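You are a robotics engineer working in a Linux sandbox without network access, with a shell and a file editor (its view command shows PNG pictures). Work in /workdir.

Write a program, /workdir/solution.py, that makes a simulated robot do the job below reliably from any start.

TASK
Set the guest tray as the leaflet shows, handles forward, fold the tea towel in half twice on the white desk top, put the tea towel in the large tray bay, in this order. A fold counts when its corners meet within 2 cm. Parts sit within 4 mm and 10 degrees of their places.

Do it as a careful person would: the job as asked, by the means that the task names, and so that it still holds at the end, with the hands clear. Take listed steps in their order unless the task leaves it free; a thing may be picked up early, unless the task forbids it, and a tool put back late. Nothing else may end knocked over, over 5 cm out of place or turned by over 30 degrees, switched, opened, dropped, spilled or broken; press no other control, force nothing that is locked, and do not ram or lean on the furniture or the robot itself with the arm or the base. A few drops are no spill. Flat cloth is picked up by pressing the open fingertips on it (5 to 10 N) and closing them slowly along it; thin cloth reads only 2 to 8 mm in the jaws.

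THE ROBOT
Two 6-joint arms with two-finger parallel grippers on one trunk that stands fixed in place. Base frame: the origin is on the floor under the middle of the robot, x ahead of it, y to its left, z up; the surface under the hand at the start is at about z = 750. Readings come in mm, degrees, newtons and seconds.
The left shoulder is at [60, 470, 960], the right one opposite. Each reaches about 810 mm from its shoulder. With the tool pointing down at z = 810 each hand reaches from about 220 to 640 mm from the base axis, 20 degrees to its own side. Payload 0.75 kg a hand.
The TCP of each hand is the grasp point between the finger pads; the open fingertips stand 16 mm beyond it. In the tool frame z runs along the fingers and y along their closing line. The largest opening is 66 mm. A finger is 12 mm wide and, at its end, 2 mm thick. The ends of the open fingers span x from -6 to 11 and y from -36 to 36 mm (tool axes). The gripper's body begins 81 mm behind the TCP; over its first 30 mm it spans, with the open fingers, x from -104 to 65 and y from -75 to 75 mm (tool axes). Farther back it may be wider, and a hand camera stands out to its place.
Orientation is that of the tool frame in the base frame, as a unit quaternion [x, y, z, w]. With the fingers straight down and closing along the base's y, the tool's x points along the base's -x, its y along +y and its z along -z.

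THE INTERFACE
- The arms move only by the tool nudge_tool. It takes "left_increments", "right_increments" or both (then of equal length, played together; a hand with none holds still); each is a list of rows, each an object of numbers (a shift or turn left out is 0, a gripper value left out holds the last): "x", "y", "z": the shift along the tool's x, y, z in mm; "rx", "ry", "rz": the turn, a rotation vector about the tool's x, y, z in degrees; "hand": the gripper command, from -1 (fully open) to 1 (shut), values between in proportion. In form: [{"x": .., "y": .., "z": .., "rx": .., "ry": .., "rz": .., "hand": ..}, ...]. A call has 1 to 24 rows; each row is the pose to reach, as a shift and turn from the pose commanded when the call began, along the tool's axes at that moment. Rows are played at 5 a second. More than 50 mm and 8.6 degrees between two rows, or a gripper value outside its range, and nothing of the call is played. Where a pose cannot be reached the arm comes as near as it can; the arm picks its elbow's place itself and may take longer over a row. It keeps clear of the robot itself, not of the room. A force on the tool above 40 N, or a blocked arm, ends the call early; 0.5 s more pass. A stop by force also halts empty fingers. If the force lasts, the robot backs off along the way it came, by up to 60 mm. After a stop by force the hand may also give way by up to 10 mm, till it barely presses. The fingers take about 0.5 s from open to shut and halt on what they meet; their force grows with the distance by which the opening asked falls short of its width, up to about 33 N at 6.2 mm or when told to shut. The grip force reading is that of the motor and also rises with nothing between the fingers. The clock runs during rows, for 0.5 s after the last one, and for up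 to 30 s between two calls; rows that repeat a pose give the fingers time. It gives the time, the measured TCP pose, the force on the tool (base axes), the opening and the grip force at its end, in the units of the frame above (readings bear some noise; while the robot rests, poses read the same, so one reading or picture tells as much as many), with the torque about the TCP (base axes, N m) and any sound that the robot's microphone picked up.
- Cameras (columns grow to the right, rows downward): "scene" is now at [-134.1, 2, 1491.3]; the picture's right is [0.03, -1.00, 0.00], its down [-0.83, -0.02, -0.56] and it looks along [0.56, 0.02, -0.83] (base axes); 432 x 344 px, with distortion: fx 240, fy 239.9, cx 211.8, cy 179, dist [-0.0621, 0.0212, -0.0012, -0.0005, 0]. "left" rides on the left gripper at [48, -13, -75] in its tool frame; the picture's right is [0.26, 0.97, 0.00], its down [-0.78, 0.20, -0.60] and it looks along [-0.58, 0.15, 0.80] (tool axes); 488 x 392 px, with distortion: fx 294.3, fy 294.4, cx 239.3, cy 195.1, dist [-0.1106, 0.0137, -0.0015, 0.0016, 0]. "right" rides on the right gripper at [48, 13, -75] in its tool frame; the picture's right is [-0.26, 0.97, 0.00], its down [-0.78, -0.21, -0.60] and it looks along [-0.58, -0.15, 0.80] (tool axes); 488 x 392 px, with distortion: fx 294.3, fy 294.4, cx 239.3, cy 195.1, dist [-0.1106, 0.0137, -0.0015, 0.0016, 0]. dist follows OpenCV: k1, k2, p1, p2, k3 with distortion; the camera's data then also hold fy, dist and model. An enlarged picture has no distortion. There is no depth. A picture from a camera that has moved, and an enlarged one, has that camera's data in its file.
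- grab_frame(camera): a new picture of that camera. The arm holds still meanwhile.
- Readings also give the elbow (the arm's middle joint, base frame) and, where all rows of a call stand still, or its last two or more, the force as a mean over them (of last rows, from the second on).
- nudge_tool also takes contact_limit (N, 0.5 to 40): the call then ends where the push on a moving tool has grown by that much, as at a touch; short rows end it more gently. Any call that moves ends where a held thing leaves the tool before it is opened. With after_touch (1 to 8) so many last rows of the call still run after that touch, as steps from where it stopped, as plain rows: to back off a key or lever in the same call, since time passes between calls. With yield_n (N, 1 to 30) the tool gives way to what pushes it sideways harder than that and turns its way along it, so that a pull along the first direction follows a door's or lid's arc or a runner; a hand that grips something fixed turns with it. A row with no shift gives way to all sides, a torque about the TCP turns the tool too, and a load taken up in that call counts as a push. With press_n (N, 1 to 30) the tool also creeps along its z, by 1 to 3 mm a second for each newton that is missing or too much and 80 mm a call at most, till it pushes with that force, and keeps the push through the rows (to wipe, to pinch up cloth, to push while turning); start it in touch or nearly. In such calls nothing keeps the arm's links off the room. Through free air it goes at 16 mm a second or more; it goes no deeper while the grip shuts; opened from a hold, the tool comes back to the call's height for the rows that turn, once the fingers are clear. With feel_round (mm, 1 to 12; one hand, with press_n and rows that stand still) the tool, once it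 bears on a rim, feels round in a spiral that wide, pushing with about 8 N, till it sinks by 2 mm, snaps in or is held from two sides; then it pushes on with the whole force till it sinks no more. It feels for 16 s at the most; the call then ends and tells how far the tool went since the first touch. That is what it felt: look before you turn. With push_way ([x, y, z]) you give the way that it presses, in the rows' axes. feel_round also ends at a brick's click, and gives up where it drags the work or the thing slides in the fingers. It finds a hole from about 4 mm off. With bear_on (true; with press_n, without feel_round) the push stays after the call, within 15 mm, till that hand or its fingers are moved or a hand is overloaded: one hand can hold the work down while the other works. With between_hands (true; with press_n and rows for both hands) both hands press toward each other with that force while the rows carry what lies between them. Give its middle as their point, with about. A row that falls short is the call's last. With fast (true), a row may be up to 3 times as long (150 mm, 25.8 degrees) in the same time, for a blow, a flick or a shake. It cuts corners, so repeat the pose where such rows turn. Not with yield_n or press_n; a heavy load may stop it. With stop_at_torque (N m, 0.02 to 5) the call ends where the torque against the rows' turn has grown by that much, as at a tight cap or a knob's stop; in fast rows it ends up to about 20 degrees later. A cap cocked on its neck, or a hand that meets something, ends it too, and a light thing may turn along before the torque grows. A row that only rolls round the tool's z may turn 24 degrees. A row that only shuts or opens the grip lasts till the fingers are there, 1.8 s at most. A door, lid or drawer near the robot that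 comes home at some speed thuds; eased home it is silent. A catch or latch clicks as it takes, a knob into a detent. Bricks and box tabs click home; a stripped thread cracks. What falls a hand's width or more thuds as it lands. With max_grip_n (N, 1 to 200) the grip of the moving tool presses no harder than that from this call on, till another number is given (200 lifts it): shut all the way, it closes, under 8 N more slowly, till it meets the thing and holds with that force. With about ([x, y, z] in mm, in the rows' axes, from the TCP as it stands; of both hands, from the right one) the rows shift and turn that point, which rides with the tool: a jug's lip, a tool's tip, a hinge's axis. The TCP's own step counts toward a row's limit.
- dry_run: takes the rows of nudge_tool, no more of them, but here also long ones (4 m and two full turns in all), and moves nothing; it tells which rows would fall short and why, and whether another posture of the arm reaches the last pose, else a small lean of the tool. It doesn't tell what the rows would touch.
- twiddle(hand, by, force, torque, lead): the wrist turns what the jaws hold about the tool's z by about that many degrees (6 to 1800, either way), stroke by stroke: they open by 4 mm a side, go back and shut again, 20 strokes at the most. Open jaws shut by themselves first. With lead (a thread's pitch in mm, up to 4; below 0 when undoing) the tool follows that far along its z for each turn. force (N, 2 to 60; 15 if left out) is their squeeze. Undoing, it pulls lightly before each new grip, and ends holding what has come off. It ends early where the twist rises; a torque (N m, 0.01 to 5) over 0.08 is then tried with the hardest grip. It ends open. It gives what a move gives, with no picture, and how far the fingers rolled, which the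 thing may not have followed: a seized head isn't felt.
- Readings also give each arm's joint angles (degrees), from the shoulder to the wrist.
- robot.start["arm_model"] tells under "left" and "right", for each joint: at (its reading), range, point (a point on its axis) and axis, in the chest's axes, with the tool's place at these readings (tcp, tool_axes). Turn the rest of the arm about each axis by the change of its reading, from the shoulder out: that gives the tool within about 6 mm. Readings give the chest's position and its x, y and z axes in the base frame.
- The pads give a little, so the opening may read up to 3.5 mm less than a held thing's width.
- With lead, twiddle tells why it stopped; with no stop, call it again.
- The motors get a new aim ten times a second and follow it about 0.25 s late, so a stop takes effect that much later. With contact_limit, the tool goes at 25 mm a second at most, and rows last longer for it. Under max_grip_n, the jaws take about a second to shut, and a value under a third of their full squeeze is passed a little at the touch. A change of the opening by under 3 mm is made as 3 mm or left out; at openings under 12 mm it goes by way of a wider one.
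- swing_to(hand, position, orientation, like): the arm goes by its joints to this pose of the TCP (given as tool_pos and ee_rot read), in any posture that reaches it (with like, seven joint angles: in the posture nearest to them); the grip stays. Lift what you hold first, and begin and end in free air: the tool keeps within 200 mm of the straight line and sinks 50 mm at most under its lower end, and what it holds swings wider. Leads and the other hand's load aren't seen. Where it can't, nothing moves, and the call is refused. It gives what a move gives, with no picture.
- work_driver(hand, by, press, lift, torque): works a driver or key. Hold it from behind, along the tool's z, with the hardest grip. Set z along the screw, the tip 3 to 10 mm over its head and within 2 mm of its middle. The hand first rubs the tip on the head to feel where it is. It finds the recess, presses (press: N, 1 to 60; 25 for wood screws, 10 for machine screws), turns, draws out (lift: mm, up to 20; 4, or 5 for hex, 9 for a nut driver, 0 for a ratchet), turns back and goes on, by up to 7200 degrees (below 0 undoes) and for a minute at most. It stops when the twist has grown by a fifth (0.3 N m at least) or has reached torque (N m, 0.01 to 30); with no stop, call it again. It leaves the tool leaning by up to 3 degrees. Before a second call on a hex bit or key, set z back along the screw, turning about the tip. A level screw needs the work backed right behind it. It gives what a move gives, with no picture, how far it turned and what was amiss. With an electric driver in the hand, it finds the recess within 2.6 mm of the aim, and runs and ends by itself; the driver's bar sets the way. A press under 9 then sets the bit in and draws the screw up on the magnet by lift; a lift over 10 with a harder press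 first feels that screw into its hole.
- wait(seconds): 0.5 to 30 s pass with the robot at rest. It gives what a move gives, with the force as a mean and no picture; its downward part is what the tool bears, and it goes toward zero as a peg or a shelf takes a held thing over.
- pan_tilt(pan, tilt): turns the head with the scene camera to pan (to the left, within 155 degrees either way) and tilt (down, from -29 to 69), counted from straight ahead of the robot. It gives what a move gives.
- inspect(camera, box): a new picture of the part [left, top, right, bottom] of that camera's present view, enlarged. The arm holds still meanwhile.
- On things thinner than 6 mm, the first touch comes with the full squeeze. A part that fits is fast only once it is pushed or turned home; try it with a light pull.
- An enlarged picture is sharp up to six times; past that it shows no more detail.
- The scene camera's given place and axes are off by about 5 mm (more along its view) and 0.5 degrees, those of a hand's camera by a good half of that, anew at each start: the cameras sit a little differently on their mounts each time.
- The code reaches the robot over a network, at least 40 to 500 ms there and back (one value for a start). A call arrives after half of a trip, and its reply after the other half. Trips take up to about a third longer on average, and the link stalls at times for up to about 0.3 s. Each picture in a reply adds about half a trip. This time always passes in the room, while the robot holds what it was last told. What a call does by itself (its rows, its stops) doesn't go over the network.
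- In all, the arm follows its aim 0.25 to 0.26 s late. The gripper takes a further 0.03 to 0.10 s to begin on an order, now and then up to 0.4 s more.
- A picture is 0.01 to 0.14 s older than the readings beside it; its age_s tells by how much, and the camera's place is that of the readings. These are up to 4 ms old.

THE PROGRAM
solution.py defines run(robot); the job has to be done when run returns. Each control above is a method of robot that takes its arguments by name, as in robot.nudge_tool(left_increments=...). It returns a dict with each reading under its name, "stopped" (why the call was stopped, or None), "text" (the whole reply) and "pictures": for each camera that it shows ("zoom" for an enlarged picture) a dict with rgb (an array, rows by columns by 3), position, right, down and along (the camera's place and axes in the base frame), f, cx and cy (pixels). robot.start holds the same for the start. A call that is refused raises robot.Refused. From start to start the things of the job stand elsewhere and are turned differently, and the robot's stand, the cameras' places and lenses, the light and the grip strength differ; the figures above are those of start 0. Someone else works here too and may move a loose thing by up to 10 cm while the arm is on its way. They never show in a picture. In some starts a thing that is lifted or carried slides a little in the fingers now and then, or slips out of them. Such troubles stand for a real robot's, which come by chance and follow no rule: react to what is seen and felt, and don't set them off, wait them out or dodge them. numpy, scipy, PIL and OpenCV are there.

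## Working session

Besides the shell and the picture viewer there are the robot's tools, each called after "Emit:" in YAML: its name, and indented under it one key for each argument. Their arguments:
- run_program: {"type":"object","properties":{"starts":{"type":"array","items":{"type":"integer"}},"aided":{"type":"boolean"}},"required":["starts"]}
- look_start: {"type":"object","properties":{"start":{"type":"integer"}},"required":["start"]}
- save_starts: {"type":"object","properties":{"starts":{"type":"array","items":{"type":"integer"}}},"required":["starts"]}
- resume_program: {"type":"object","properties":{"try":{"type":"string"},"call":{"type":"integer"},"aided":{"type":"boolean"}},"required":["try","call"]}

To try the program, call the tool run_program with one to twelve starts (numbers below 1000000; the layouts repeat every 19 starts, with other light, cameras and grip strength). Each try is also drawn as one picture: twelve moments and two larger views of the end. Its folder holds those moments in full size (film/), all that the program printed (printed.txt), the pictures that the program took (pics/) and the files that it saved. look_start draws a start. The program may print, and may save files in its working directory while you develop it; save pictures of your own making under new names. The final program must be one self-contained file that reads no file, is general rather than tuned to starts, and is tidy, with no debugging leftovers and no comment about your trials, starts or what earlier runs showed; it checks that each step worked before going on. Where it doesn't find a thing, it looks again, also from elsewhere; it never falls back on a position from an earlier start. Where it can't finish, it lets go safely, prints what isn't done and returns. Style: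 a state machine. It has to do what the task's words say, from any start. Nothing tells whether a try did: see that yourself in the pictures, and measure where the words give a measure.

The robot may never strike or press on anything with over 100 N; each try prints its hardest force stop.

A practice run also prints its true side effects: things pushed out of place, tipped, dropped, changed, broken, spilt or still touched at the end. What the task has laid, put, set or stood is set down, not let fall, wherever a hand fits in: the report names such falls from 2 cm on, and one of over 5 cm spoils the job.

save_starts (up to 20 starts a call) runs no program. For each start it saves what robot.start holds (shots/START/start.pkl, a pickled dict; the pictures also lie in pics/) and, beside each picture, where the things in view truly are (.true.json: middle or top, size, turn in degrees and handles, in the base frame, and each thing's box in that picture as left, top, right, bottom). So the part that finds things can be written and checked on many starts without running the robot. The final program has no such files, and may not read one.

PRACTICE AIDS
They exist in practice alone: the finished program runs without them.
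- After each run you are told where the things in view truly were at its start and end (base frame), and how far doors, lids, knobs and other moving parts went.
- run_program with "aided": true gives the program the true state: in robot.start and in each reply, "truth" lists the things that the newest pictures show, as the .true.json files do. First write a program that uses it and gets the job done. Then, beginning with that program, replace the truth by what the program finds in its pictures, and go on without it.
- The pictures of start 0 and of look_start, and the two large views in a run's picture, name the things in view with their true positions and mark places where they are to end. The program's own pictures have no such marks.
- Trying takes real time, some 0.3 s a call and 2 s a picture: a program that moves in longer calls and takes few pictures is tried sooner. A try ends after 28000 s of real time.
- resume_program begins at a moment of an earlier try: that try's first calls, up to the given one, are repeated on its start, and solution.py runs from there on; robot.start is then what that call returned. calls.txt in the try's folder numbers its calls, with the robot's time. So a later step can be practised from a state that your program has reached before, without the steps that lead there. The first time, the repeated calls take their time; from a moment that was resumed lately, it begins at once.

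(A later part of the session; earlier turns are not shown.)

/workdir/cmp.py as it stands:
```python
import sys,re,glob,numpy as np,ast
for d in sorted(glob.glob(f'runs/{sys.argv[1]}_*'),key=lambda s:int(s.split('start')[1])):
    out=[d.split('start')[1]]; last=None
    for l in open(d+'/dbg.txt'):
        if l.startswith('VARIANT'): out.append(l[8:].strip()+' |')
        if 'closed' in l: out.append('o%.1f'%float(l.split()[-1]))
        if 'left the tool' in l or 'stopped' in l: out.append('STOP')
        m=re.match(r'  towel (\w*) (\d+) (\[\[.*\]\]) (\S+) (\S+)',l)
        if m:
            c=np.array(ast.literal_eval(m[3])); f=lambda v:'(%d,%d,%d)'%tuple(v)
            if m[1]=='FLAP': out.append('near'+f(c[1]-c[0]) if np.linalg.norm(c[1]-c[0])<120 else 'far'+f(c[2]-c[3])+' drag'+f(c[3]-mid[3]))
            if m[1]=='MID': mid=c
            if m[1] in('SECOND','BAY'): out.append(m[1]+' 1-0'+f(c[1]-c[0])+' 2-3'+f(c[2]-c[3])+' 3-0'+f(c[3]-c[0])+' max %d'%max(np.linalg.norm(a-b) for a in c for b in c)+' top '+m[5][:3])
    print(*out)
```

Emit:
run_program:
  starts: [457,476,495,514,533,552,571,590,609,628,647,666]
  aided: true

```text
start 457: the program ran to its end; ended at 250 s after 119 calls; force stops 0; side effects: none; picture: runs/016_start457/film.png
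truly, at the start (base frame, mm): guest tray middle [415.0, 36.0, 760.0], turned -87.0 degrees; red cup holder middle [460.0, -414.0, 770.0], turned 89.0 degrees; small white cup middle [322.0, -282.0, 786.0], turned -82.0 degrees; yellow cup holder middle [599.0, -400.0, 770.0], turned -87.0 degrees; small white cup middle [362.0, -413.0, 780.0], turned -138.0 degrees; green cup holder middle [540.0, -195.0, 776.0], turned 180.0 degrees; small white cup middle [484.0, -293.0, 786.0], turned 28.0 degrees; blue cup holder middle [376.0, -195.0, 776.0], turned 180.0 degrees; small white cup middle [460.0, -173.0, 786.0], turned 16.0 degrees; tea towel middle [515.0, 358.0, 751.0], its own corners [[315.0, 513.0, 752.0], [301.0, 219.0, 751.0], [718.0, 202.0, 754.0], [727.0, 500.0, 752.0]], 99% lying open; white desk top top [507.0, 34.0, 750.0], turned -90.0 degrees; large tray bay top [361.0, 33.0, 755.0], turned -87.0 degrees; cup board middle [414.0, -250.0, 753.0], turned -90.0 degrees; tray leaflet middle [702.0, -59.0, 883.0], turned -88.0 degrees
truly, at the end (base frame, mm): guest tray middle [415.0, 36.0, 760.0], turned -87.0 degrees; red cup holder middle [460.0, -414.0, 770.0], turned 89.0 degrees; small white cup middle [322.0, -282.0, 786.0], turned -82.0 degrees; yellow cup holder middle [599.0, -400.0, 770.0], turned -87.0 degrees; small white cup middle [362.0, -413.0, 780.0], turned -138.0 degrees; green cup holder middle [540.0, -195.0, 776.0], turned 180.0 degrees; small white cup middle [484.0, -293.0, 786.0], turned 28.0 degrees; blue cup holder middle [376.0, -195.0, 776.0], turned 180.0 degrees; small white cup middle [460.0, -173.0, 786.0], turned 16.0 degrees; tea towel middle [359.0, 21.0, 759.0], its own corners [[294.0, 132.0, 761.0], [281.0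, 128.0, 756.0], [273.0, 103.0, 764.0], [297.0, 115.0, 760.0]], 28% lying open; white desk top top [507.0, 34.0, 750.0], turned -90.0 degrees; large tray bay top [361.0, 33.0, 755.0], turned -87.0 degrees; cup board middle [414.0, -250.0, 753.0], turned -90.0 degrees
real 1045 cpu 6

start 476: the program ran to its end; ended at 255 s after 123 calls; force stops 0; side effects: none; picture: runs/016_start476/film.png
truly, at the start (base frame, mm): guest tray middle [415.0, 36.0, 760.0], turned -87.0 degrees; red cup holder middle [460.0, -414.0, 770.0], turned 89.0 degrees; small white cup middle [322.0, -282.0, 786.0], turned -82.0 degrees; yellow cup holder middle [599.0, -400.0, 770.0], turned -87.0 degrees; small white cup middle [362.0, -413.0, 780.0], turned -138.0 degrees; green cup holder middle [540.0, -195.0, 776.0], turned 180.0 degrees; small white cup middle [484.0, -293.0, 786.0], turned 28.0 degrees; blue cup holder middle [376.0, -195.0, 776.0], turned 180.0 degrees; small white cup middle [460.0, -173.0, 786.0], turned 16.0 degrees; tea towel middle [515.0, 358.0, 751.0], its own corners [[315.0, 513.0, 752.0], [301.0, 219.0, 751.0], [718.0, 202.0, 754.0], [727.0, 500.0, 752.0]], 99% lying open; white desk top top [507.0, 34.0, 750.0], turned -90.0 degrees; large tray bay top [361.0, 33.0, 755.0], turned -87.0 degrees; cup board middle [414.0, -250.0, 753.0], turned -90.0 degrees
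truly, at the end (base frame, mm): guest tray middle [415.0, 36.0, 760.0], turned -87.0 degrees; red cup holder middle [460.0, -414.0, 770.0], turned 89.0 degrees; small white cup middle [322.0, -282.0, 786.0], turned -82.0 degrees; yellow cup holder middle [599.0, -400.0, 770.0], turned -87.0 degrees; small white cup middle [362.0, -413.0, 780.0], turned -138.0 degrees; green cup holder middle [540.0, -195.0, 776.0], turned 180.0 degrees; small white cup middle [484.0, -293.0, 786.0], turned 28.0 degrees; blue cup holder middle [376.0, -195.0, 776.0], turned 180.0 degrees; small white cup middle [460.0, -173.0, 786.0], turned 16.0 degrees; tea towel middle [356.0, 20.0, 761.0], its own corners [[317.0, 126.0, 759.0], [306.0, 147.0, 756.0], [340.0, 95.0, 779.0], [349.0, 125.0, 760.0]], 26% lying open; white desk top top [507.0, 34.0, 750.0], turned -90.0 degrees; large tray bay top [361.0, 33.0, 755.0], turned -87.0 degrees; cup board middle [414.0, -250.0, 753.0], turned -90.0 degrees
real 1205 cpu 6

start 495: the program ran to its end; ended at 268 s after 139 calls; force stops 0; side effects: none; picture: runs/016_start495/film.png
truly, at the start (base frame, mm): guest tray middle [415.0, 36.0, 760.0], turned -87.0 degrees; red cup holder middle [460.0, -414.0, 770.0], turned 89.0 degrees; small white cup middle [322.0, -282.0, 786.0], turned -82.0 degrees; yellow cup holder middle [599.0, -400.0, 770.0], turned -87.0 degrees; small white cup middle [362.0, -413.0, 780.0], turned -138.0 degrees; green cup holder middle [540.0, -195.0, 776.0], turned 180.0 degrees; small white cup middle [484.0, -293.0, 786.0], turned 28.0 degrees; blue cup holder middle [376.0, -195.0, 776.0], turned 180.0 degrees; small white cup middle [460.0, -173.0, 786.0], turned 16.0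 degrees; tea towel middle [515.0, 358.0, 751.0], its own corners [[315.0, 513.0, 752.0], [301.0, 219.0, 751.0], [718.0, 202.0, 754.0], [727.0, 500.0, 752.0]], 99% lying open; white desk top top [507.0, 34.0, 750.0], turned -90.0 degrees; large tray bay top [361.0, 33.0, 755.0], turned -87.0 degrees; cup board middle [414.0, -250.0, 753.0], turned -90.0 degrees; tray leaflet middle [702.0, -59.0, 883.0], turned -88.0 degrees
truly, at the end (base frame, mm): guest tray middle [415.0, 36.0, 760.0], turned -87.0 degrees; red cup holder middle [460.0, -414.0, 770.0], turned 89.0 degrees; small white cup middle [322.0, -282.0, 786.0], turned -82.0 degrees; yellow cup holder middle [599.0, -400.0, 770.0], turned -87.0 degrees; small white cup middle [362.0, -413.0, 780.0], turned -138.0 degrees; green cup holder middle [540.0, -195.0, 776.0], turned 180.0 degrees; small white cup middle [484.0, -293.0, 786.0], turned 28.0 degrees; blue cup holder middle [376.0, -195.0, 776.0], turned 180.0 degrees; small white cup middle [460.0, -173.0, 786.0], turned 16.0 degrees; tea towel middle [369.0, 26.0, 763.0], its own corners [[445.0, 165.0, 767.0], [322.0, 129.0, 756.0], [334.0, 106.0, 764.0], [365.0, 152.0, 756.0]], 27% lying open; white desk top top [507.0, 34.0, 750.0], turned -90.0 degrees; large tray bay top [361.0, 33.0, 755.0], turned -87.0 degrees; cup board middle [414.0, -250.0, 753.0], turned -90.0 degrees
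real 1098 cpu 7

start 514: the program ran to its end; ended at 293 s after 140 calls; force stops 0; side effects: none; picture: runs/016_start514/film.png
truly, at the start (base frame, mm): guest tray middle [415.0, 36.0, 760.0], turned -87.0 degrees; red cup holder middle [460.0, -414.0, 770.0], turned 89.0 degrees; small white cup middle [322.0, -282.0, 786.0], turned -82.0 degrees; yellow cup holder middle [599.0, -400.0, 770.0], turned -87.0 degrees; small white cup middle [362.0, -413.0, 780.0], turned -138.0 degrees; green cup holder middle [540.0, -195.0, 776.0], turned 180.0 degrees; small white cup middle [484.0, -293.0, 786.0], turned 28.0 degrees; blue cup holder middle [376.0, -195.0, 776.0], turned 180.0 degrees; small white cup middle [460.0, -173.0, 786.0], turned 16.0 degrees; tea towel middle [515.0, 358.0, 751.0], its own corners [[315.0, 513.0, 752.0], [301.0, 219.0, 751.0], [718.0, 202.0, 754.0], [727.0, 500.0, 752.0]], 99% lying open; white desk top top [507.0, 34.0, 750.0], turned -90.0 degrees; large tray bay top [361.0, 33.0, 755.0], turned -87.0 degrees; cup board middle [414.0, -250.0, 753.0], turned -90.0 degrees; tray leaflet middle [702.0, -59.0, 883.0], turned -88.0 degrees
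truly, at the end (base frame, mm): guest tray middle [415.0, 36.0, 760.0], turned -87.0 degrees; red cup holder middle [460.0, -414.0, 770.0], turned 89.0 degrees; small white cup middle [322.0, -282.0, 786.0], turned -82.0 degrees; yellow cup holder middle [599.0, -400.0, 770.0], turned -87.0 degrees; small white cup middle [362.0, -413.0, 780.0], turned -138.0 degrees; green cup holder middle [540.0, -195.0, 776.0], turned 180.0 degrees; small white cup middle [484.0, -293.0, 786.0], turned 28.0 degrees; blue cup holder middle [376.0, -195.0, 776.0], turned 180.0 degrees; small white cup middle [460.0, -173.0, 786.0], turned 16.0 degrees; tea towel middle [361.0, 8.0, 760.0], its own corners [[309.0, 123.0, 764.0], [292.0, 117.0, 756.0], [270.0, 93.0, 760.0], [302.0, 106.0, 762.0]], 27% lying open; white desk top top [507.0, 34.0, 750.0], turned -90.0 degrees; large tray bay top [361.0, 33.0, 755.0], turned -87.0 degrees; cup board middle [414.0, -250.0, 753.0], turned -90.0 degrees
real 1317 cpu 7

start 533: the program ran to its end; ended at 251 s after 121 calls; force stops 0; side effects: none; picture: runs/016_start533/film.png
truly, at the start (base frame, mm): guest tray middle [415.0, 36.0, 760.0], turned -87.0 degrees; red cup holder middle [460.0, -414.0, 770.0], turned 89.0 degrees; small white cup middle [322.0, -282.0, 786.0], turned -82.0 degrees; yellow cup holder middle [599.0, -400.0, 770.0], turned -87.0 degrees; small white cup middle [362.0, -413.0, 780.0], turned -138.0 degrees; green cup holder middle [540.0, -195.0, 776.0], turned 180.0 degrees; small white cup middle [484.0, -293.0, 786.0], turned 28.0 degrees; blue cup holder middle [376.0, -195.0, 776.0], turned 180.0 degrees; small white cup middle [460.0, -173.0, 786.0], turned 16.0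 degrees; tea towel middle [515.0, 358.0, 751.0], its own corners [[315.0, 513.0, 752.0], [301.0, 219.0, 751.0], [718.0, 202.0, 754.0], [727.0, 500.0, 752.0]], 99% lying open; white desk top top [507.0, 34.0, 750.0], turned -90.0 degrees; large tray bay top [361.0, 33.0, 755.0], turned -87.0 degrees; cup board middle [414.0, -250.0, 753.0], turned -90.0 degrees; tray leaflet middle [702.0, -59.0, 883.0], turned -88.0 degrees
truly, at the end (base frame, mm): guest tray middle [415.0, 36.0, 760.0], turned -87.0 degrees; red cup holder middle [460.0, -414.0, 770.0], turned 89.0 degrees; small white cup middle [322.0, -282.0, 786.0], turned -82.0 degrees; yellow cup holder middle [599.0, -400.0, 770.0], turned -87.0 degrees; small white cup middle [362.0, -413.0, 780.0], turned -138.0 degrees; green cup holder middle [540.0, -195.0, 776.0], turned 180.0 degrees; small white cup middle [484.0, -293.0, 786.0], turned 28.0 degrees; blue cup holder middle [376.0, -195.0, 776.0], turned 180.0 degrees; small white cup middle [460.0, -173.0, 786.0], turned 16.0 degrees; tea towel middle [351.0, 12.0, 760.0], its own corners [[306.0, 126.0, 758.0], [287.0, 119.0, 756.0], [343.0, 84.0, 769.0], [298.0, 114.0, 763.0]], 26% lying open; white desk top top [507.0, 34.0, 750.0], turned -90.0 degrees; large tray bay top [361.0, 33.0, 755.0], turned -87.0 degrees; cup board middle [414.0, -250.0, 753.0], turned -90.0 degrees
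real 1041 cpu 6

start 552: the program ran to its end; ended at 207 s after 121 calls; force stops 0; side effects: none; picture: runs/016_start552/film.png
truly, at the start (base frame, mm): guest tray middle [415.0, 36.0, 760.0], turned -87.0 degrees; red cup holder middle [460.0, -414.0, 770.0], turned 89.0 degrees; small white cup middle [322.0, -282.0, 786.0], turned -82.0 degrees; yellow cup holder middle [599.0, -400.0, 770.0], turned -87.0 degrees; small white cup middle [362.0, -413.0, 780.0], turned -138.0 degrees; green cup holder middle [540.0, -195.0, 776.0], turned 180.0 degrees; small white cup middle [484.0, -293.0, 786.0], turned 28.0 degrees; blue cup holder middle [376.0, -195.0, 776.0], turned 180.0 degrees; small white cup middle [460.0, -173.0, 786.0], turned 16.0 degrees; tea towel middle [515.0, 358.0, 751.0], its own corners [[315.0, 513.0, 752.0], [301.0, 219.0, 751.0], [718.0, 202.0, 754.0], [727.0, 500.0, 752.0]], 99% lying open; white desk top top [507.0, 34.0, 750.0], turned -90.0 degrees; large tray bay top [361.0, 33.0, 755.0], turned -87.0 degrees; cup board middle [414.0, -250.0, 753.0], turned -90.0 degrees; tray leaflet middle [702.0, -59.0, 883.0], turned -88.0 degrees
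truly, at the end (base frame, mm): guest tray middle [415.0, 36.0, 760.0], turned -87.0 degrees; red cup holder middle [460.0, -414.0, 770.0], turned 89.0 degrees; small white cup middle [322.0, -282.0, 786.0], turned -82.0 degrees; yellow cup holder middle [599.0, -400.0, 770.0], turned -87.0 degrees; small white cup middle [362.0, -413.0, 780.0], turned -138.0 degrees; green cup holder middle [540.0, -195.0, 776.0], turned 180.0 degrees; small white cup middle [484.0, -293.0, 786.0], turned 28.0 degrees; blue cup holder middle [376.0, -195.0, 776.0], turned 180.0 degrees; small white cup middle [460.0, -173.0, 786.0], turned 16.0 degrees; tea towel middle [355.0, 20.0, 760.0], its own corners [[295.0, 132.0, 761.0], [283.0, 132.0, 756.0], [272.0, 108.0, 759.0], [307.0, 118.0, 759.0]], 28% lying open; white desk top top [507.0, 34.0, 750.0], turned -90.0 degrees; large tray bay top [361.0, 33.0, 755.0], turned -87.0 degrees; cup board middle [414.0, -250.0, 753.0], turned -90.0 degrees
real 855 cpu 6

start 571: the program ran to its end; ended at 208 s after 120 calls; force stops 1, the hardest at 40 N; side effects: none; picture: runs/016_start571/film.png
truly, at the start (base frame, mm): guest tray middle [415.0, 36.0, 760.0], turned -87.0 degrees; red cup holder middle [460.0, -414.0, 770.0], turned 89.0 degrees; small white cup middle [322.0, -282.0, 786.0], turned -82.0 degrees; yellow cup holder middle [599.0, -399.0, 770.0], turned -87.0 degrees; small white cup middle [362.0, -413.0, 780.0], turned -138.0 degrees; green cup holder middle [540.0, -195.0, 776.0], turned -180.0 degrees; small white cup middle [484.0, -293.0, 786.0], turned 28.0 degrees; blue cup holder middle [376.0, -195.0, 776.0], turned -180.0 degrees; small white cup middle [460.0, -173.0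, 786.0], turned 16.0 degrees; tea towel middle [515.0, 358.0, 751.0], its own corners [[315.0, 513.0, 752.0], [301.0, 219.0, 751.0], [718.0, 202.0, 754.0], [727.0, 500.0, 752.0]], 99% lying open; white desk top top [507.0, 35.0, 750.0], turned -90.0 degrees; large tray bay top [361.0, 33.0, 755.0], turned -87.0 degrees; cup board middle [414.0, -250.0, 753.0], turned -90.0 degrees; tray leaflet middle [702.0, -59.0, 883.0], turned -88.0 degrees
truly, at the end (base frame, mm): guest tray middle [415.0, 36.0, 760.0], turned -87.0 degrees; red cup holder middle [460.0, -414.0, 770.0], turned 89.0 degrees; small white cup middle [322.0, -282.0, 786.0], turned -82.0 degrees; yellow cup holder middle [599.0, -399.0, 770.0], turned -87.0 degrees; small white cup middle [362.0, -413.0, 780.0], turned -138.0 degrees; green cup holder middle [540.0, -195.0, 776.0], turned -180.0 degrees; small white cup middle [484.0, -293.0, 786.0], turned 28.0 degrees; blue cup holder middle [376.0, -195.0, 776.0], turned -180.0 degrees; small white cup middle [460.0, -173.0, 786.0], turned 16.0 degrees; tea towel middle [533.0, 486.0, 755.0], its own corners [[345.0, 533.0, 751.0], [338.0, 517.0, 761.0], [698.0, 510.0, 755.0], [724.0, 556.0, 752.0]], 42% lying open; white desk top top [507.0, 35.0, 750.0], turned -90.0 degrees; large tray bay top [361.0, 33.0, 755.0], turned -87.0 degrees; cup board middle [414.0, -250.0, 753.0], turned -90.0 degrees
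real 580 cpu 6

start 590: the program ran to its end; ended at 241 s after 120 calls; force stops 0; side effects: none; picture: runs/016_start590/film.png
truly, at the start (base frame, mm): guest tray middle [415.0, 36.0, 760.0], turned -87.0 degrees; red cup holder middle [460.0, -414.0, 770.0], turned 89.0 degrees; small white cup middle [322.0, -282.0, 786.0], turned -82.0 degrees; yellow cup holder middle [599.0, -399.0, 770.0], turned -87.0 degrees; small white cup middle [362.0, -413.0, 780.0], turned -138.0 degrees; green cup holder middle [540.0, -195.0, 776.0], turned -180.0 degrees; small white cup middle [484.0, -293.0, 786.0], turned 28.0 degrees; blue cup holder middle [376.0, -195.0, 776.0], turned -180.0 degrees; small white cup middle [460.0, -173.0, 786.0], turned 16.0 degrees; tea towel middle [515.0, 358.0, 751.0], its own corners [[315.0, 513.0, 752.0], [301.0, 219.0, 751.0], [718.0, 202.0, 754.0], [727.0, 500.0, 752.0]], 99% lying open; white desk top top [507.0, 35.0, 750.0], turned -90.0 degrees; large tray bay top [361.0, 33.0, 755.0], turned -87.0 degrees; cup board middle [414.0, -250.0, 753.0], turned -90.0 degrees
truly, at the end (base frame, mm): guest tray middle [427.0, -24.0, 760.0], turned -85.0 degrees; red cup holder middle [460.0, -414.0, 770.0], turned 89.0 degrees; small white cup middle [330.0, -302.0, 786.0], turned -78.0 degrees; yellow cup holder middle [599.0, -399.0, 770.0], turned -87.0 degrees; small white cup middle [362.0, -413.0, 780.0], turned -138.0 degrees; green cup holder middle [542.0, -200.0, 776.0], turned -176.0 degrees; small white cup middle [493.0, -301.0, 786.0], turned 31.0 degrees; blue cup holder middle [378.0, -212.0, 776.0], turned -176.0 degrees; small white cup middle [461.0, -189.0, 786.0], turned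 17.0 degrees; tea towel middle [354.0, 9.0, 762.0], its own corners [[299.0, 115.0, 780.0], [277.0, 108.0, 773.0], [282.0, 87.0, 780.0], [302.0, 102.0, 772.0]], 24% lying open; white desk top top [507.0, 35.0, 750.0], turned -90.0 degrees; large tray bay top [372.0, -29.0, 755.0], turned -85.0 degrees; cup board middle [420.0, -263.0, 753.0], turned -86.0 degrees
real 1084 cpu 6

start 609: the program ran to its end; ended at 215 s after 122 calls; force stops 0; side effects: none; picture: runs/016_start609/film.png
truly, at the start (base frame, mm): guest tray middle [415.0, 36.0, 760.0], turned -87.0 degrees; red cup holder middle [460.0, -414.0, 770.0], turned 89.0 degrees; small white cup middle [322.0, -282.0, 786.0], turned -82.0 degrees; yellow cup holder middle [599.0, -399.0, 770.0], turned -87.0 degrees; small white cup middle [362.0, -413.0, 780.0], turned -138.0 degrees; green cup holder middle [540.0, -195.0, 776.0], turned -180.0 degrees; small white cup middle [484.0, -293.0, 786.0], turned 28.0 degrees; blue cup holder middle [376.0, -195.0, 776.0], turned -180.0 degrees; small white cup middle [460.0, -173.0, 786.0], turned 16.0 degrees; tea towel middle [515.0, 358.0, 751.0], its own corners [[315.0, 513.0, 752.0], [301.0, 219.0, 751.0], [718.0, 202.0, 754.0], [727.0, 500.0, 752.0]], 99% lying open; white desk top top [507.0, 35.0, 750.0], turned -90.0 degrees; large tray bay top [361.0, 33.0, 755.0], turned -87.0 degrees; cup board middle [414.0, -250.0, 753.0], turned -90.0 degrees; tray leaflet middle [702.0, -59.0, 883.0], turned -88.0 degrees
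truly, at the end (base frame, mm): guest tray middle [415.0, 36.0, 760.0], turned -87.0 degrees; red cup holder middle [460.0, -414.0, 770.0], turned 89.0 degrees; small white cup middle [322.0, -282.0, 786.0], turned -82.0 degrees; yellow cup holder middle [599.0, -399.0, 770.0], turned -87.0 degrees; small white cup middle [362.0, -413.0, 780.0], turned -138.0 degrees; green cup holder middle [540.0, -195.0, 776.0], turned -180.0 degrees; small white cup middle [484.0, -293.0, 786.0], turned 28.0 degrees; blue cup holder middle [376.0, -195.0, 776.0], turned -180.0 degrees; small white cup middle [460.0, -173.0, 786.0], turned 16.0 degrees; tea towel middle [365.0, 48.0, 765.0], its own corners [[433.0, 192.0, 772.0], [372.0, 160.0, 756.0], [367.0, 103.0, 775.0], [326.0, 160.0, 759.0]], 27% lying open; white desk top top [507.0, 35.0, 750.0], turned -90.0 degrees; large tray bay top [361.0, 33.0, 755.0], turned -87.0 degrees; cup board middle [414.0, -250.0, 753.0], turned -90.0 degrees
real 880 cpu 6

start 628: the program ran to its end; ended at 306 s after 139 calls; force stops 0; side effects: none; picture: runs/016_start628/film.png
truly, at the start (base frame, mm): guest tray middle [415.0, 36.0, 760.0], turned -87.0 degrees; red cup holder middle [460.0, -414.0, 770.0], turned 89.0 degrees; small white cup middle [322.0, -282.0, 786.0], turned -82.0 degrees; yellow cup holder middle [599.0, -400.0, 770.0], turned -87.0 degrees; small white cup middle [362.0, -413.0, 780.0], turned -138.0 degrees; green cup holder middle [540.0, -195.0, 776.0], turned 180.0 degrees; small white cup middle [484.0, -293.0, 786.0], turned 28.0 degrees; blue cup holder middle [376.0, -195.0, 776.0], turned 180.0 degrees; small white cup middle [460.0, -173.0, 786.0], turned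 16.0 degrees; tea towel middle [515.0, 358.0, 751.0], its own corners [[315.0, 513.0, 752.0], [301.0, 219.0, 751.0], [718.0, 202.0, 754.0], [727.0, 500.0, 752.0]], 99% lying open; white desk top top [507.0, 34.0, 750.0], turned -90.0 degrees; large tray bay top [361.0, 33.0, 755.0], turned -87.0 degrees; cup board middle [414.0, -250.0, 753.0], turned -90.0 degrees; tray leaflet middle [702.0, -59.0, 883.0], turned -88.0 degrees
truly, at the end (base frame, mm): guest tray middle [415.0, 36.0, 760.0], turned -87.0 degrees; red cup holder middle [460.0, -414.0, 770.0], turned 89.0 degrees; small white cup middle [322.0, -282.0, 786.0], turned -82.0 degrees; yellow cup holder middle [599.0, -400.0, 770.0], turned -87.0 degrees; small white cup middle [362.0, -413.0, 780.0], turned -138.0 degrees; green cup holder middle [540.0, -195.0, 776.0], turned 180.0 degrees; small white cup middle [484.0, -293.0, 786.0], turned 28.0 degrees; blue cup holder middle [376.0, -195.0, 776.0], turned 180.0 degrees; small white cup middle [460.0, -173.0, 786.0], turned 16.0 degrees; tea towel middle [361.0, 10.0, 760.0], its own corners [[295.0, 111.0, 763.0], [292.0, 119.0, 756.0], [272.0, 90.0, 766.0], [307.0, 106.0, 764.0]], 27% lying open; white desk top top [507.0, 34.0, 750.0], turned -90.0 degrees; large tray bay top [361.0, 33.0, 755.0], turned -87.0 degrees; cup board middle [414.0, -250.0, 753.0], turned -90.0 degrees
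real 1236 cpu 7

start 647: the program ran to its end; ended at 238 s after 121 calls; force stops 0; side effects: none; picture: runs/016_start647/film.png
truly, at the start (base frame, mm): guest tray middle [415.0, 36.0, 760.0], turned -87.0 degrees; red cup holder middle [460.0, -414.0, 770.0], turned 89.0 degrees; small white cup middle [322.0, -282.0, 786.0], turned -82.0 degrees; yellow cup holder middle [599.0, -400.0, 770.0], turned -87.0 degrees; small white cup middle [362.0, -413.0, 780.0], turned -138.0 degrees; green cup holder middle [540.0, -195.0, 776.0], turned 180.0 degrees; small white cup middle [484.0, -293.0, 786.0], turned 28.0 degrees; blue cup holder middle [376.0, -195.0, 776.0], turned 180.0 degrees; small white cup middle [460.0, -173.0, 786.0], turned 16.0 degrees; tea towel middle [515.0, 358.0, 751.0], its own corners [[315.0, 513.0, 752.0], [301.0, 219.0, 751.0], [718.0, 202.0, 754.0], [727.0, 500.0, 752.0]], 99% lying open; white desk top top [507.0, 34.0, 750.0], turned -90.0 degrees; large tray bay top [361.0, 33.0, 755.0], turned -87.0 degrees; cup board middle [414.0, -250.0, 753.0], turned -90.0 degrees; tray leaflet middle [702.0, -59.0, 883.0], turned -88.0 degrees
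truly, at the end (base frame, mm): guest tray middle [415.0, 36.0, 760.0], turned -87.0 degrees; red cup holder middle [460.0, -414.0, 770.0], turned 89.0 degrees; small white cup middle [322.0, -282.0, 786.0], turned -82.0 degrees; yellow cup holder middle [599.0, -400.0, 770.0], turned -87.0 degrees; small white cup middle [362.0, -413.0, 780.0], turned -138.0 degrees; green cup holder middle [540.0, -195.0, 776.0], turned 180.0 degrees; small white cup middle [484.0, -293.0, 786.0], turned 28.0 degrees; blue cup holder middle [376.0, -195.0, 776.0], turned 180.0 degrees; small white cup middle [460.0, -173.0, 786.0], turned 16.0 degrees; tea towel middle [355.0, 3.0, 760.0], its own corners [[295.0, 114.0, 759.0], [280.0, 114.0, 757.0], [275.0, 86.0, 768.0], [303.0, 99.0, 760.0]], 26% lying open; white desk top top [507.0, 34.0, 750.0], turned -90.0 degrees; large tray bay top [361.0, 33.0, 755.0], turned -87.0 degrees; cup board middle [414.0, -250.0, 753.0], turned -90.0 degrees
real 1030 cpu 6

start 666: the program ran to its end; ended at 278 s after 119 calls; force stops 0; side effects: none; picture: runs/016_start666/film.png
truly, at the start (base frame, mm): guest tray middle [415.0, 36.0, 760.0], turned -87.0 degrees; red cup holder middle [460.0, -414.0, 770.0], turned 89.0 degrees; small white cup middle [322.0, -282.0, 786.0], turned -82.0 degrees; yellow cup holder middle [599.0, -400.0, 770.0], turned -87.0 degrees; small white cup middle [362.0, -413.0, 780.0], turned -138.0 degrees; green cup holder middle [540.0, -195.0, 776.0], turned 180.0 degrees; small white cup middle [484.0, -293.0, 786.0], turned 28.0 degrees; blue cup holder middle [376.0, -195.0, 776.0], turned 180.0 degrees; small white cup middle [460.0, -173.0, 786.0], turned 16.0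 degrees; tea towel middle [515.0, 358.0, 751.0], its own corners [[315.0, 513.0, 752.0], [301.0, 219.0, 751.0], [718.0, 202.0, 754.0], [727.0, 500.0, 752.0]], 99% lying open; white desk top top [507.0, 34.0, 750.0], turned -90.0 degrees; large tray bay top [361.0, 33.0, 755.0], turned -87.0 degrees; cup board middle [414.0, -250.0, 753.0], turned -90.0 degrees; tray leaflet middle [702.0, -59.0, 883.0], turned -88.0 degrees
truly, at the end (base frame, mm): guest tray middle [415.0, 36.0, 760.0], turned -87.0 degrees; red cup holder middle [460.0, -414.0, 770.0], turned 89.0 degrees; small white cup middle [322.0, -282.0, 786.0], turned -82.0 degrees; yellow cup holder middle [599.0, -400.0, 770.0], turned -87.0 degrees; small white cup middle [362.0, -413.0, 780.0], turned -138.0 degrees; green cup holder middle [540.0, -195.0, 776.0], turned 180.0 degrees; small white cup middle [484.0, -293.0, 786.0], turned 28.0 degrees; blue cup holder middle [376.0, -195.0, 776.0], turned 180.0 degrees; small white cup middle [460.0, -173.0, 786.0], turned 16.0 degrees; tea towel middle [358.0, 13.0, 759.0], its own corners [[298.0, 122.0, 756.0], [283.0, 112.0, 756.0], [259.0, 96.0, 764.0], [296.0, 113.0, 761.0]], 28% lying open; white desk top top [507.0, 34.0, 750.0], turned -90.0 degrees; large tray bay top [361.0, 33.0, 755.0], turned -87.0 degrees; cup board middle [414.0, -250.0, 753.0], turned -90.0 degrees
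real 1177 cpu 6
```

```bash
cd /workdir; python3 cmp.py 016; cat tile.py; ls runs/016_start457 runs/016_start457/pics; cat runs/016_start457/dbg.txt | grep -v learn
```

```text
457 150 24 0 0 8 0 44 0 110 5 36 40 | o2.1 o1.8 far(-5,-6,8) drag(34,23,0) o1.8 near(2,0,12) o2.8 SECOND 1-0(-14,-27,-1) 2-3(-16,-8,9) 3-0(2,-10,3) max 30 top 789 o8.4 BAY 1-0(-13,-4,-5) 2-3(-24,-12,4) 3-0(3,-17,-1) max 35 top 784
476 165 24 0 0 8 0 44 35 110 5 36 40 | o2.1 o1.9 far(-25,-14,20) drag(36,17,-1) o2.1 near(3,11,11) o6.6 SECOND 1-0(-9,-6,-8) 2-3(-7,-33,20) 3-0(29,7,-4) max 44 top 786 o4.8 BAY 1-0(-11,21,-3) 2-3(-9,-30,19) 3-0(32,-1,1) max 66 top 789
495 150 24 0 0 8 1 32 0 110 12 44 40 | o2.2 o2.0 far(-27,-34,24) drag(37,25,-1) far(-27,-36,21) drag(37,25,-1) o2.0 near(-3,0,12) near(-4,0,12) o6.2 SECOND 1-0(-95,-23,0) 2-3(-37,-52,10) 3-0(-47,18,0) max 97 top 797 o3.6 BAY 1-0(-123,-36,-11) 2-3(-31,-46,8) 3-0(-80,-13,-11) max 128 top 789
514 165 24 0 0 8 1 32 35 110 12 44 50 | o2.2 o1.6 far(-8,-6,11) drag(31,26,0) far(-5,-4,5) drag(32,25,0) o2.2 near(6,2,12) near(5,4,11) o8.0 SECOND 1-0(-6,-29,-11) 2-3(-28,-13,-2) 3-0(-9,-16,-1) max 47 top 789 o4.8 BAY 1-0(-17,-6,-8) 2-3(-32,-13,-2) 3-0(-7,-17,-2) max 49 top 783
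533 150 24 0 0 22 0 44 0 40 0 30 50 | o2.2 o1.9 far(-24,-42,14) drag(30,22,0) o2.2 near(-4,-2,6) o3.0 SECOND 1-0(-8,-1,3) 2-3(38,-20,22) 3-0(-7,19,7) max 48 top 783 o5.3 BAY 1-0(-19,-7,-2) 2-3(45,-30,6) 3-0(-8,-12,5) max 67 top 782
552 165 24 0 0 22 0 44 35 40 0 30 40 | o1.9 o1.6 far(4,-3,2) drag(10,6,0) o1.9 near(1,6,6) o2.9 SECOND 1-0(-6,-7,-5) 2-3(-33,-9,1) 3-0(12,-14,-2) max 34 top 782 o6.1 BAY 1-0(-12,0,-5) 2-3(-35,-10,0) 3-0(12,-14,-2) max 36 top 783
571 150 22 1 35 9 0 56 0 110 5 36 50 | o2.1 o1.9 far(-19,-39,4) drag(15,47,0) o1.9 near(-6,-14,12) o10.4 SECOND 1-0(-7,-16,10) 2-3(-26,-46,3) 3-0(379,23,1) max 388 top 783 o0.0 BAY 1-0(-7,-16,10) 2-3(-26,-46,3) 3-0(379,23,1) max 388 top 783
590 165 22 1 35 9 0 56 35 110 5 36 40 | o1.8 o2.4 far(-11,-31,11) drag(18,52,0) o2.8 near(4,-5,12) o3.4 SECOND 1-0(-11,-19,-3) 2-3(-20,-16,15) 3-0(3,-11,2) max 36 top 789 o4.8 BAY 1-0(-22,-7,-7) 2-3(-20,-15,8) 3-0(3,-13,-8) max 32 top 790
609 150 17 0 0 8 0 32 0 40 5 36 60 | o2.2 o1.5 far(-26,-19,12) drag(33,27,-1) o1.4 near(-6,4,5) o6.0 SECOND 1-0(-39,-2,4) 2-3(10,-61,23) 3-0(-60,27,1) max 65 top 794 o3.1 BAY 1-0(-61,-32,-16) 2-3(41,-57,16) 3-0(-107,-32,-13) max 112 top 791
628 165 17 0 0 8 1 44 20 80 5 50 40 | o2.2 o1.7 far(-7,-20,9) drag(25,23,0) far(-5,-20,7) drag(24,23,0) o2.3 near(5,-1,9) near(6,-1,9) o3.3 SECOND 1-0(28,-60,4) 2-3(-36,-12,0) 3-0(11,-4,2) max 68 top 772 o3.9 BAY 1-0(-3,8,-7) 2-3(-35,-16,2) 3-0(12,-5,1) max 38 top 786
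647 150 22 1 0 8 0 44 20 110 15 50 40 | o2.0 o2.4 far(-9,-8,10) drag(13,38,0) o2.0 near(0,1,13) o3.3 SECOND 1-0(24,-37,1) 2-3(-25,-11,13) 3-0(9,-5,5) max 48 top 777 o4.4 BAY 1-0(-15,0,-2) 2-3(-28,-13,8) 3-0(8,-15,1) max 35 top 787
666 150 24 0 30 9 0 44 0 110 5 36 40 | o2.6 o1.8 far(-3,-17,8) drag(30,34,0) o1.8 near(6,0,6) o2.6 SECOND 1-0(-13,-31,0) 2-3(-36,-16,5) 3-0(-4,-9,4) max 48 top 778 o5.5 BAY 1-0(-15,-10,0) 2-3(-37,-17,3) 3-0(-2,-9,5) max 47 top 779
import sys,cv2,numpy as np
# usage: tile.py out cols scale gain files...
out,cols,sc,gain=sys.argv[1],int(sys.argv[2]),float(sys.argv[3]),float(sys.argv[4])
ims=[]
for f in sys.argv[5:]:
    im=cv2.imread(f)
    if im is None: print('missing',f); continue
    im=np.clip(im.astype(float)*gain,0,255).astype(np.uint8)
    im=cv2.resize(im,None,fx=sc,fy=sc,interpolation=cv2.INTER_CUBIC if sc>1 else cv2.INTER_AREA)
    cv2.putText(im,f.split('/')[-1][:-4],(3,14),0,0.5,(0,255,255),1)
    ims.append(im)
H=max(i.shape[0] for i in ims);W=max(i.shape[1] for i in ims)
rows=(len(ims)+cols-1)//cols
o=np.zeros((rows*H,cols*W,3),np.uint8)
for k,i in enumerate(ims): o[k//cols*H:k//cols*H+i.shape[0],k%cols*W:k%cols*W+i.shape[1]]=i
cv2.imwrite(out,o)
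runs/016_start457:
calls.txt
dbg.txt
film
film.png
log.pkl
pics
printed.txt
solution.py

runs/016_start457/pics:
000_left.json
000_left.png
000_right.json
000_right.png
000_scene.json
000_scene.png
004_zoom.json
004_zoom.png
005_zoom.json
005_zoom.png
006_zoom.json
006_zoom.png
009_left.json
009_left.png
011_left.json
011_left.png
014_left.json
014_left.png
017_left.json
017_left.png
019_left.json
019_left.png
022_left.json
022_left.png
024_left.json
024_left.png
027_zoom.json
027_zoom.png
037_left.json
037_left.png
038_zoom.json
038_zoom.png
042_left.json
042_left.png
047_left.json
047_left.png
049_zoom.json
049_zoom.png
053_left.json
053_left.png
062_left.json
062_left.png
063_zoom.json
063_zoom.png
066_zoom.json
066_zoom.png
067_left.json
067_left.png
072_left.json
072_left.png
074_zoom.json
074_zoom.png
078_left.json
078_left.png
086_left.json
086_left.png
087_zoom.json
087_zoom.png
090_zoom.json
090_zoom.png
091_left.json
091_left.png
096_left.json
096_left.png
098_zoom.json
098_zoom.png
107_left.json
107_left.png
108_zoom.json
108_zoom.png
111_zoom.json
111_zoom.png
114_zoom.json
114_zoom.png
116_zoom.json
116_zoom.png
119_zoom.json
119_zoom.png
120_left.json
120_left.png
123_left.json
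123_left.png
126_zoom.json
126_zoom.png
134_left.json
134_left.png
135_zoom.json
135_zoom.png
137_zoom.json
137_zoom.png
139_zoom.json
139_zoom.png
143_left.json
143_left.png
146_zoom.json
146_zoom.png
  towel begin 21 [[315, 513, 752], [301, 219, 751], [718, 202, 754], [727, 500, 752]] 0.99 762.0 near [ -14. -294.   -1.] far [  -9. -298.    2.]
offset [ 6.5 -0.2  0. ]
VARIANT 150 24 0 0 8 0 44 0 110 5 36 40
    closed 27 g [516.3 218.2 751. ] yaw -2 off [ 2.2 -4.9  1.6] open 2.1
  towel  29 [[317, 502, 752], [305, 205, 751], [716, 191, 754], [725, 489, 752]] 0.98 760.0 near [ -12. -297.   -1.] far [  -9. -298.    2.]
    led [523.8 473.4 760.1] None open 2.1
    led [524.9 503.7 765.5] None open 12.2
    led [523.8 505.3 794.2] None open 11.9
  towel MID 38 [[313, 503, 752], [450, 318, 751], [552, 316, 754], [729, 485, 752]] 0.52 776.0 near [ 137. -185.   -1.] far [-177. -169.    2.]
   wedge [-4.  2. -2.] 48 0.954846
   hand [-2.5 -2.5 -2. ] 56 0.9701683
    closed 47 g [562.2 322.4 751. ] yaw -34 off [4.3 2.  2. ] open 1.8
  towel  49 [[313, 503, 752], [449, 318, 751], [564, 324, 764], [729, 485, 752]] 0.52 776.0 near [ 136. -185.   -1.] far [-165. -161.   12.]
    led [727.7 477.6 757.6] None open 1.8
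  towel  51 [[330, 510, 752], [461, 321, 751], [720, 476, 766], [747, 493, 752]] 0.5 780.0 near [ 131. -189.   -1.] far [-27. -17.  14.]
    led [747.6 493.1 760.7] None open 11.5
    led [743.7 498.  779.3] None open 11.5
  towel FLAP 58 [[349, 513, 752], [484, 326, 751], [758, 502, 760], [763, 508, 752]] 0.5 780.0 near [ 135. -187.   -1.] far [-5. -6.  8.]
   wedge [-2.5 -1.   1. ] 112 0.9535097
   hand [-2.5 -1.   1. ] 112 0.98286057
    closed 67 g [483.9 334.9 751. ] yaw 22 off [-0.6 -1.5  1.5] open 1.8
  towel  69 [[350, 513, 752], [480, 334, 753], [758, 502, 760], [763, 508, 752]] 0.51 780.0 near [ 130. -179.    1.] far [-5. -6.  8.]
    led [355.4 508.4 753.7] None open 1.8
  towel  71 [[348, 517, 751], [354, 510, 755], [754, 506, 759], [762, 508, 752]] 0.51 780.0 near [ 6. -7.  4.] far [-8. -2.  7.]
    led [335.3 531.6 764.4] None open 11.9
    led [333.7 532.6 793.5] None open 11.9
  towel FLAP 78 [[349, 514, 751], [351, 514, 763], [754, 506, 759], [761, 508, 752]] 0.51 780.0 near [ 2.  0. 12.] far [-7. -2.  7.]
    closed 84 g [563.4 436.7 753. ] yaw -91 off [3.1 0.9 0.6] open 2.8
  towel  86 [[364, 511, 751], [370, 511, 763], [747, 502, 759], [754, 504, 752]] 0.46 780.0 near [ 6.  0. 12.] far [-7. -2.  7.]
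    led [565.  438.4 987.1] None open 2.8
  towel hang 89 [[558, 495, 770], [541, 503, 789], [571, 506, 795], [560, 492, 786]] 0.08 1001.0 near [-17.   8.  19.] far [11. 14.  9.]
    led [344.6 514.9 978. ] None open 2.8
  towel turned 91 [[291, 498, 763], [283, 483, 783], [277, 514, 787], [292, 506, 779]] 0.08 993.0 near [ -8. -15.  20.] far [-15.   8.   8.]
    led [355.3 356.4 912.4] None open 2.8
  towel touched 93 [[284, 443, 752], [283, 410, 751], [274, 426, 761], [288, 435, 754]] 0.12 928.0 near [ -1. -33.  -1.] far [-14.  -9.   7.]
    led [365.  213.3 759.3] None open 2.8
  towel laid 95 [[296, 417, 752], [282, 390, 751], [282, 399, 764], [298, 407, 755]] 0.26 790.0 near [-14. -27.  -1.] far [-16.  -8.   9.]
  towel SECOND 101 [[296, 417, 752], [282, 390, 751], [282, 399, 764], [298, 407, 755]] 0.27 789.0 near [-14. -27.  -1.] far [-16.  -8.   9.]
    closed 107 g [364.7 218.3 756. ] yaw 3 off [-4.3  0.4 -2.9] open 8.4
  towel held 109 [[293, 403, 752], [280, 377, 751], [277, 384, 763], [296, 393, 755]] 0.25 787.0 near [-13. -26.  -1.] far [-19.  -9.   8.]
    led [359.4  85.4 777.2] None open 8.0
  towel half 111 [[283, 271, 755], [275, 256, 751], [266, 243, 762], [286, 254, 756]] 0.25 797.0 near [ -8. -15.  -4.] far [-20. -11.   6.]
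    led [371.1 -61.3 766.9] None open 8.0
  towel in 113 [[294, 132, 761], [281, 129, 756], [273, 102, 764], [297, 115, 760]] 0.27 786.0 near [-13.  -3.  -5.] far [-24. -13.   4.]
  towel BAY 119 [[294, 132, 761], [281, 128, 756], [273, 103, 764], [297, 115, 760]] 0.28 784.0 near [-13.  -4.  -5.] far [-24. -12.   4.]
```

```bash
cd /workdir && python3 -c "
import cv2
for n in ['049','074','098','126','146','111']: print(cv2.imread(f'runs/016_start457/pics/{n}_zoom.png').shape)"; cd runs/016_start457/pics; python3 ../../../tile.py ../../../v/a.png 4 0.55 1.0 049_zoom.png 066_zoom.png 074_zoom.png 098_zoom.png 108_zoom.png 111_zoom.png 114_zoom.png 116_zoom.png 119_zoom.png 126_zoom.png 137_zoom.png 146_zoom.png
```

```text
(343, 432, 3)
(343, 432, 3)
(343, 432, 3)
(343, 432, 3)
(343, 432, 3)
(343, 432, 3)
```

```bash
cd /workdir/runs/016_start457/pics; python3 ../../../tile.py ../../../v/a.png 4 1.0 1.0 049_zoom.png 066_zoom.png 074_zoom.png 098_zoom.png 108_zoom.png 111_zoom.png 114_zoom.png 116_zoom.png 119_zoom.png 126_zoom.png 137_zoom.png 146_zoom.png
```

```text
(no output)
```

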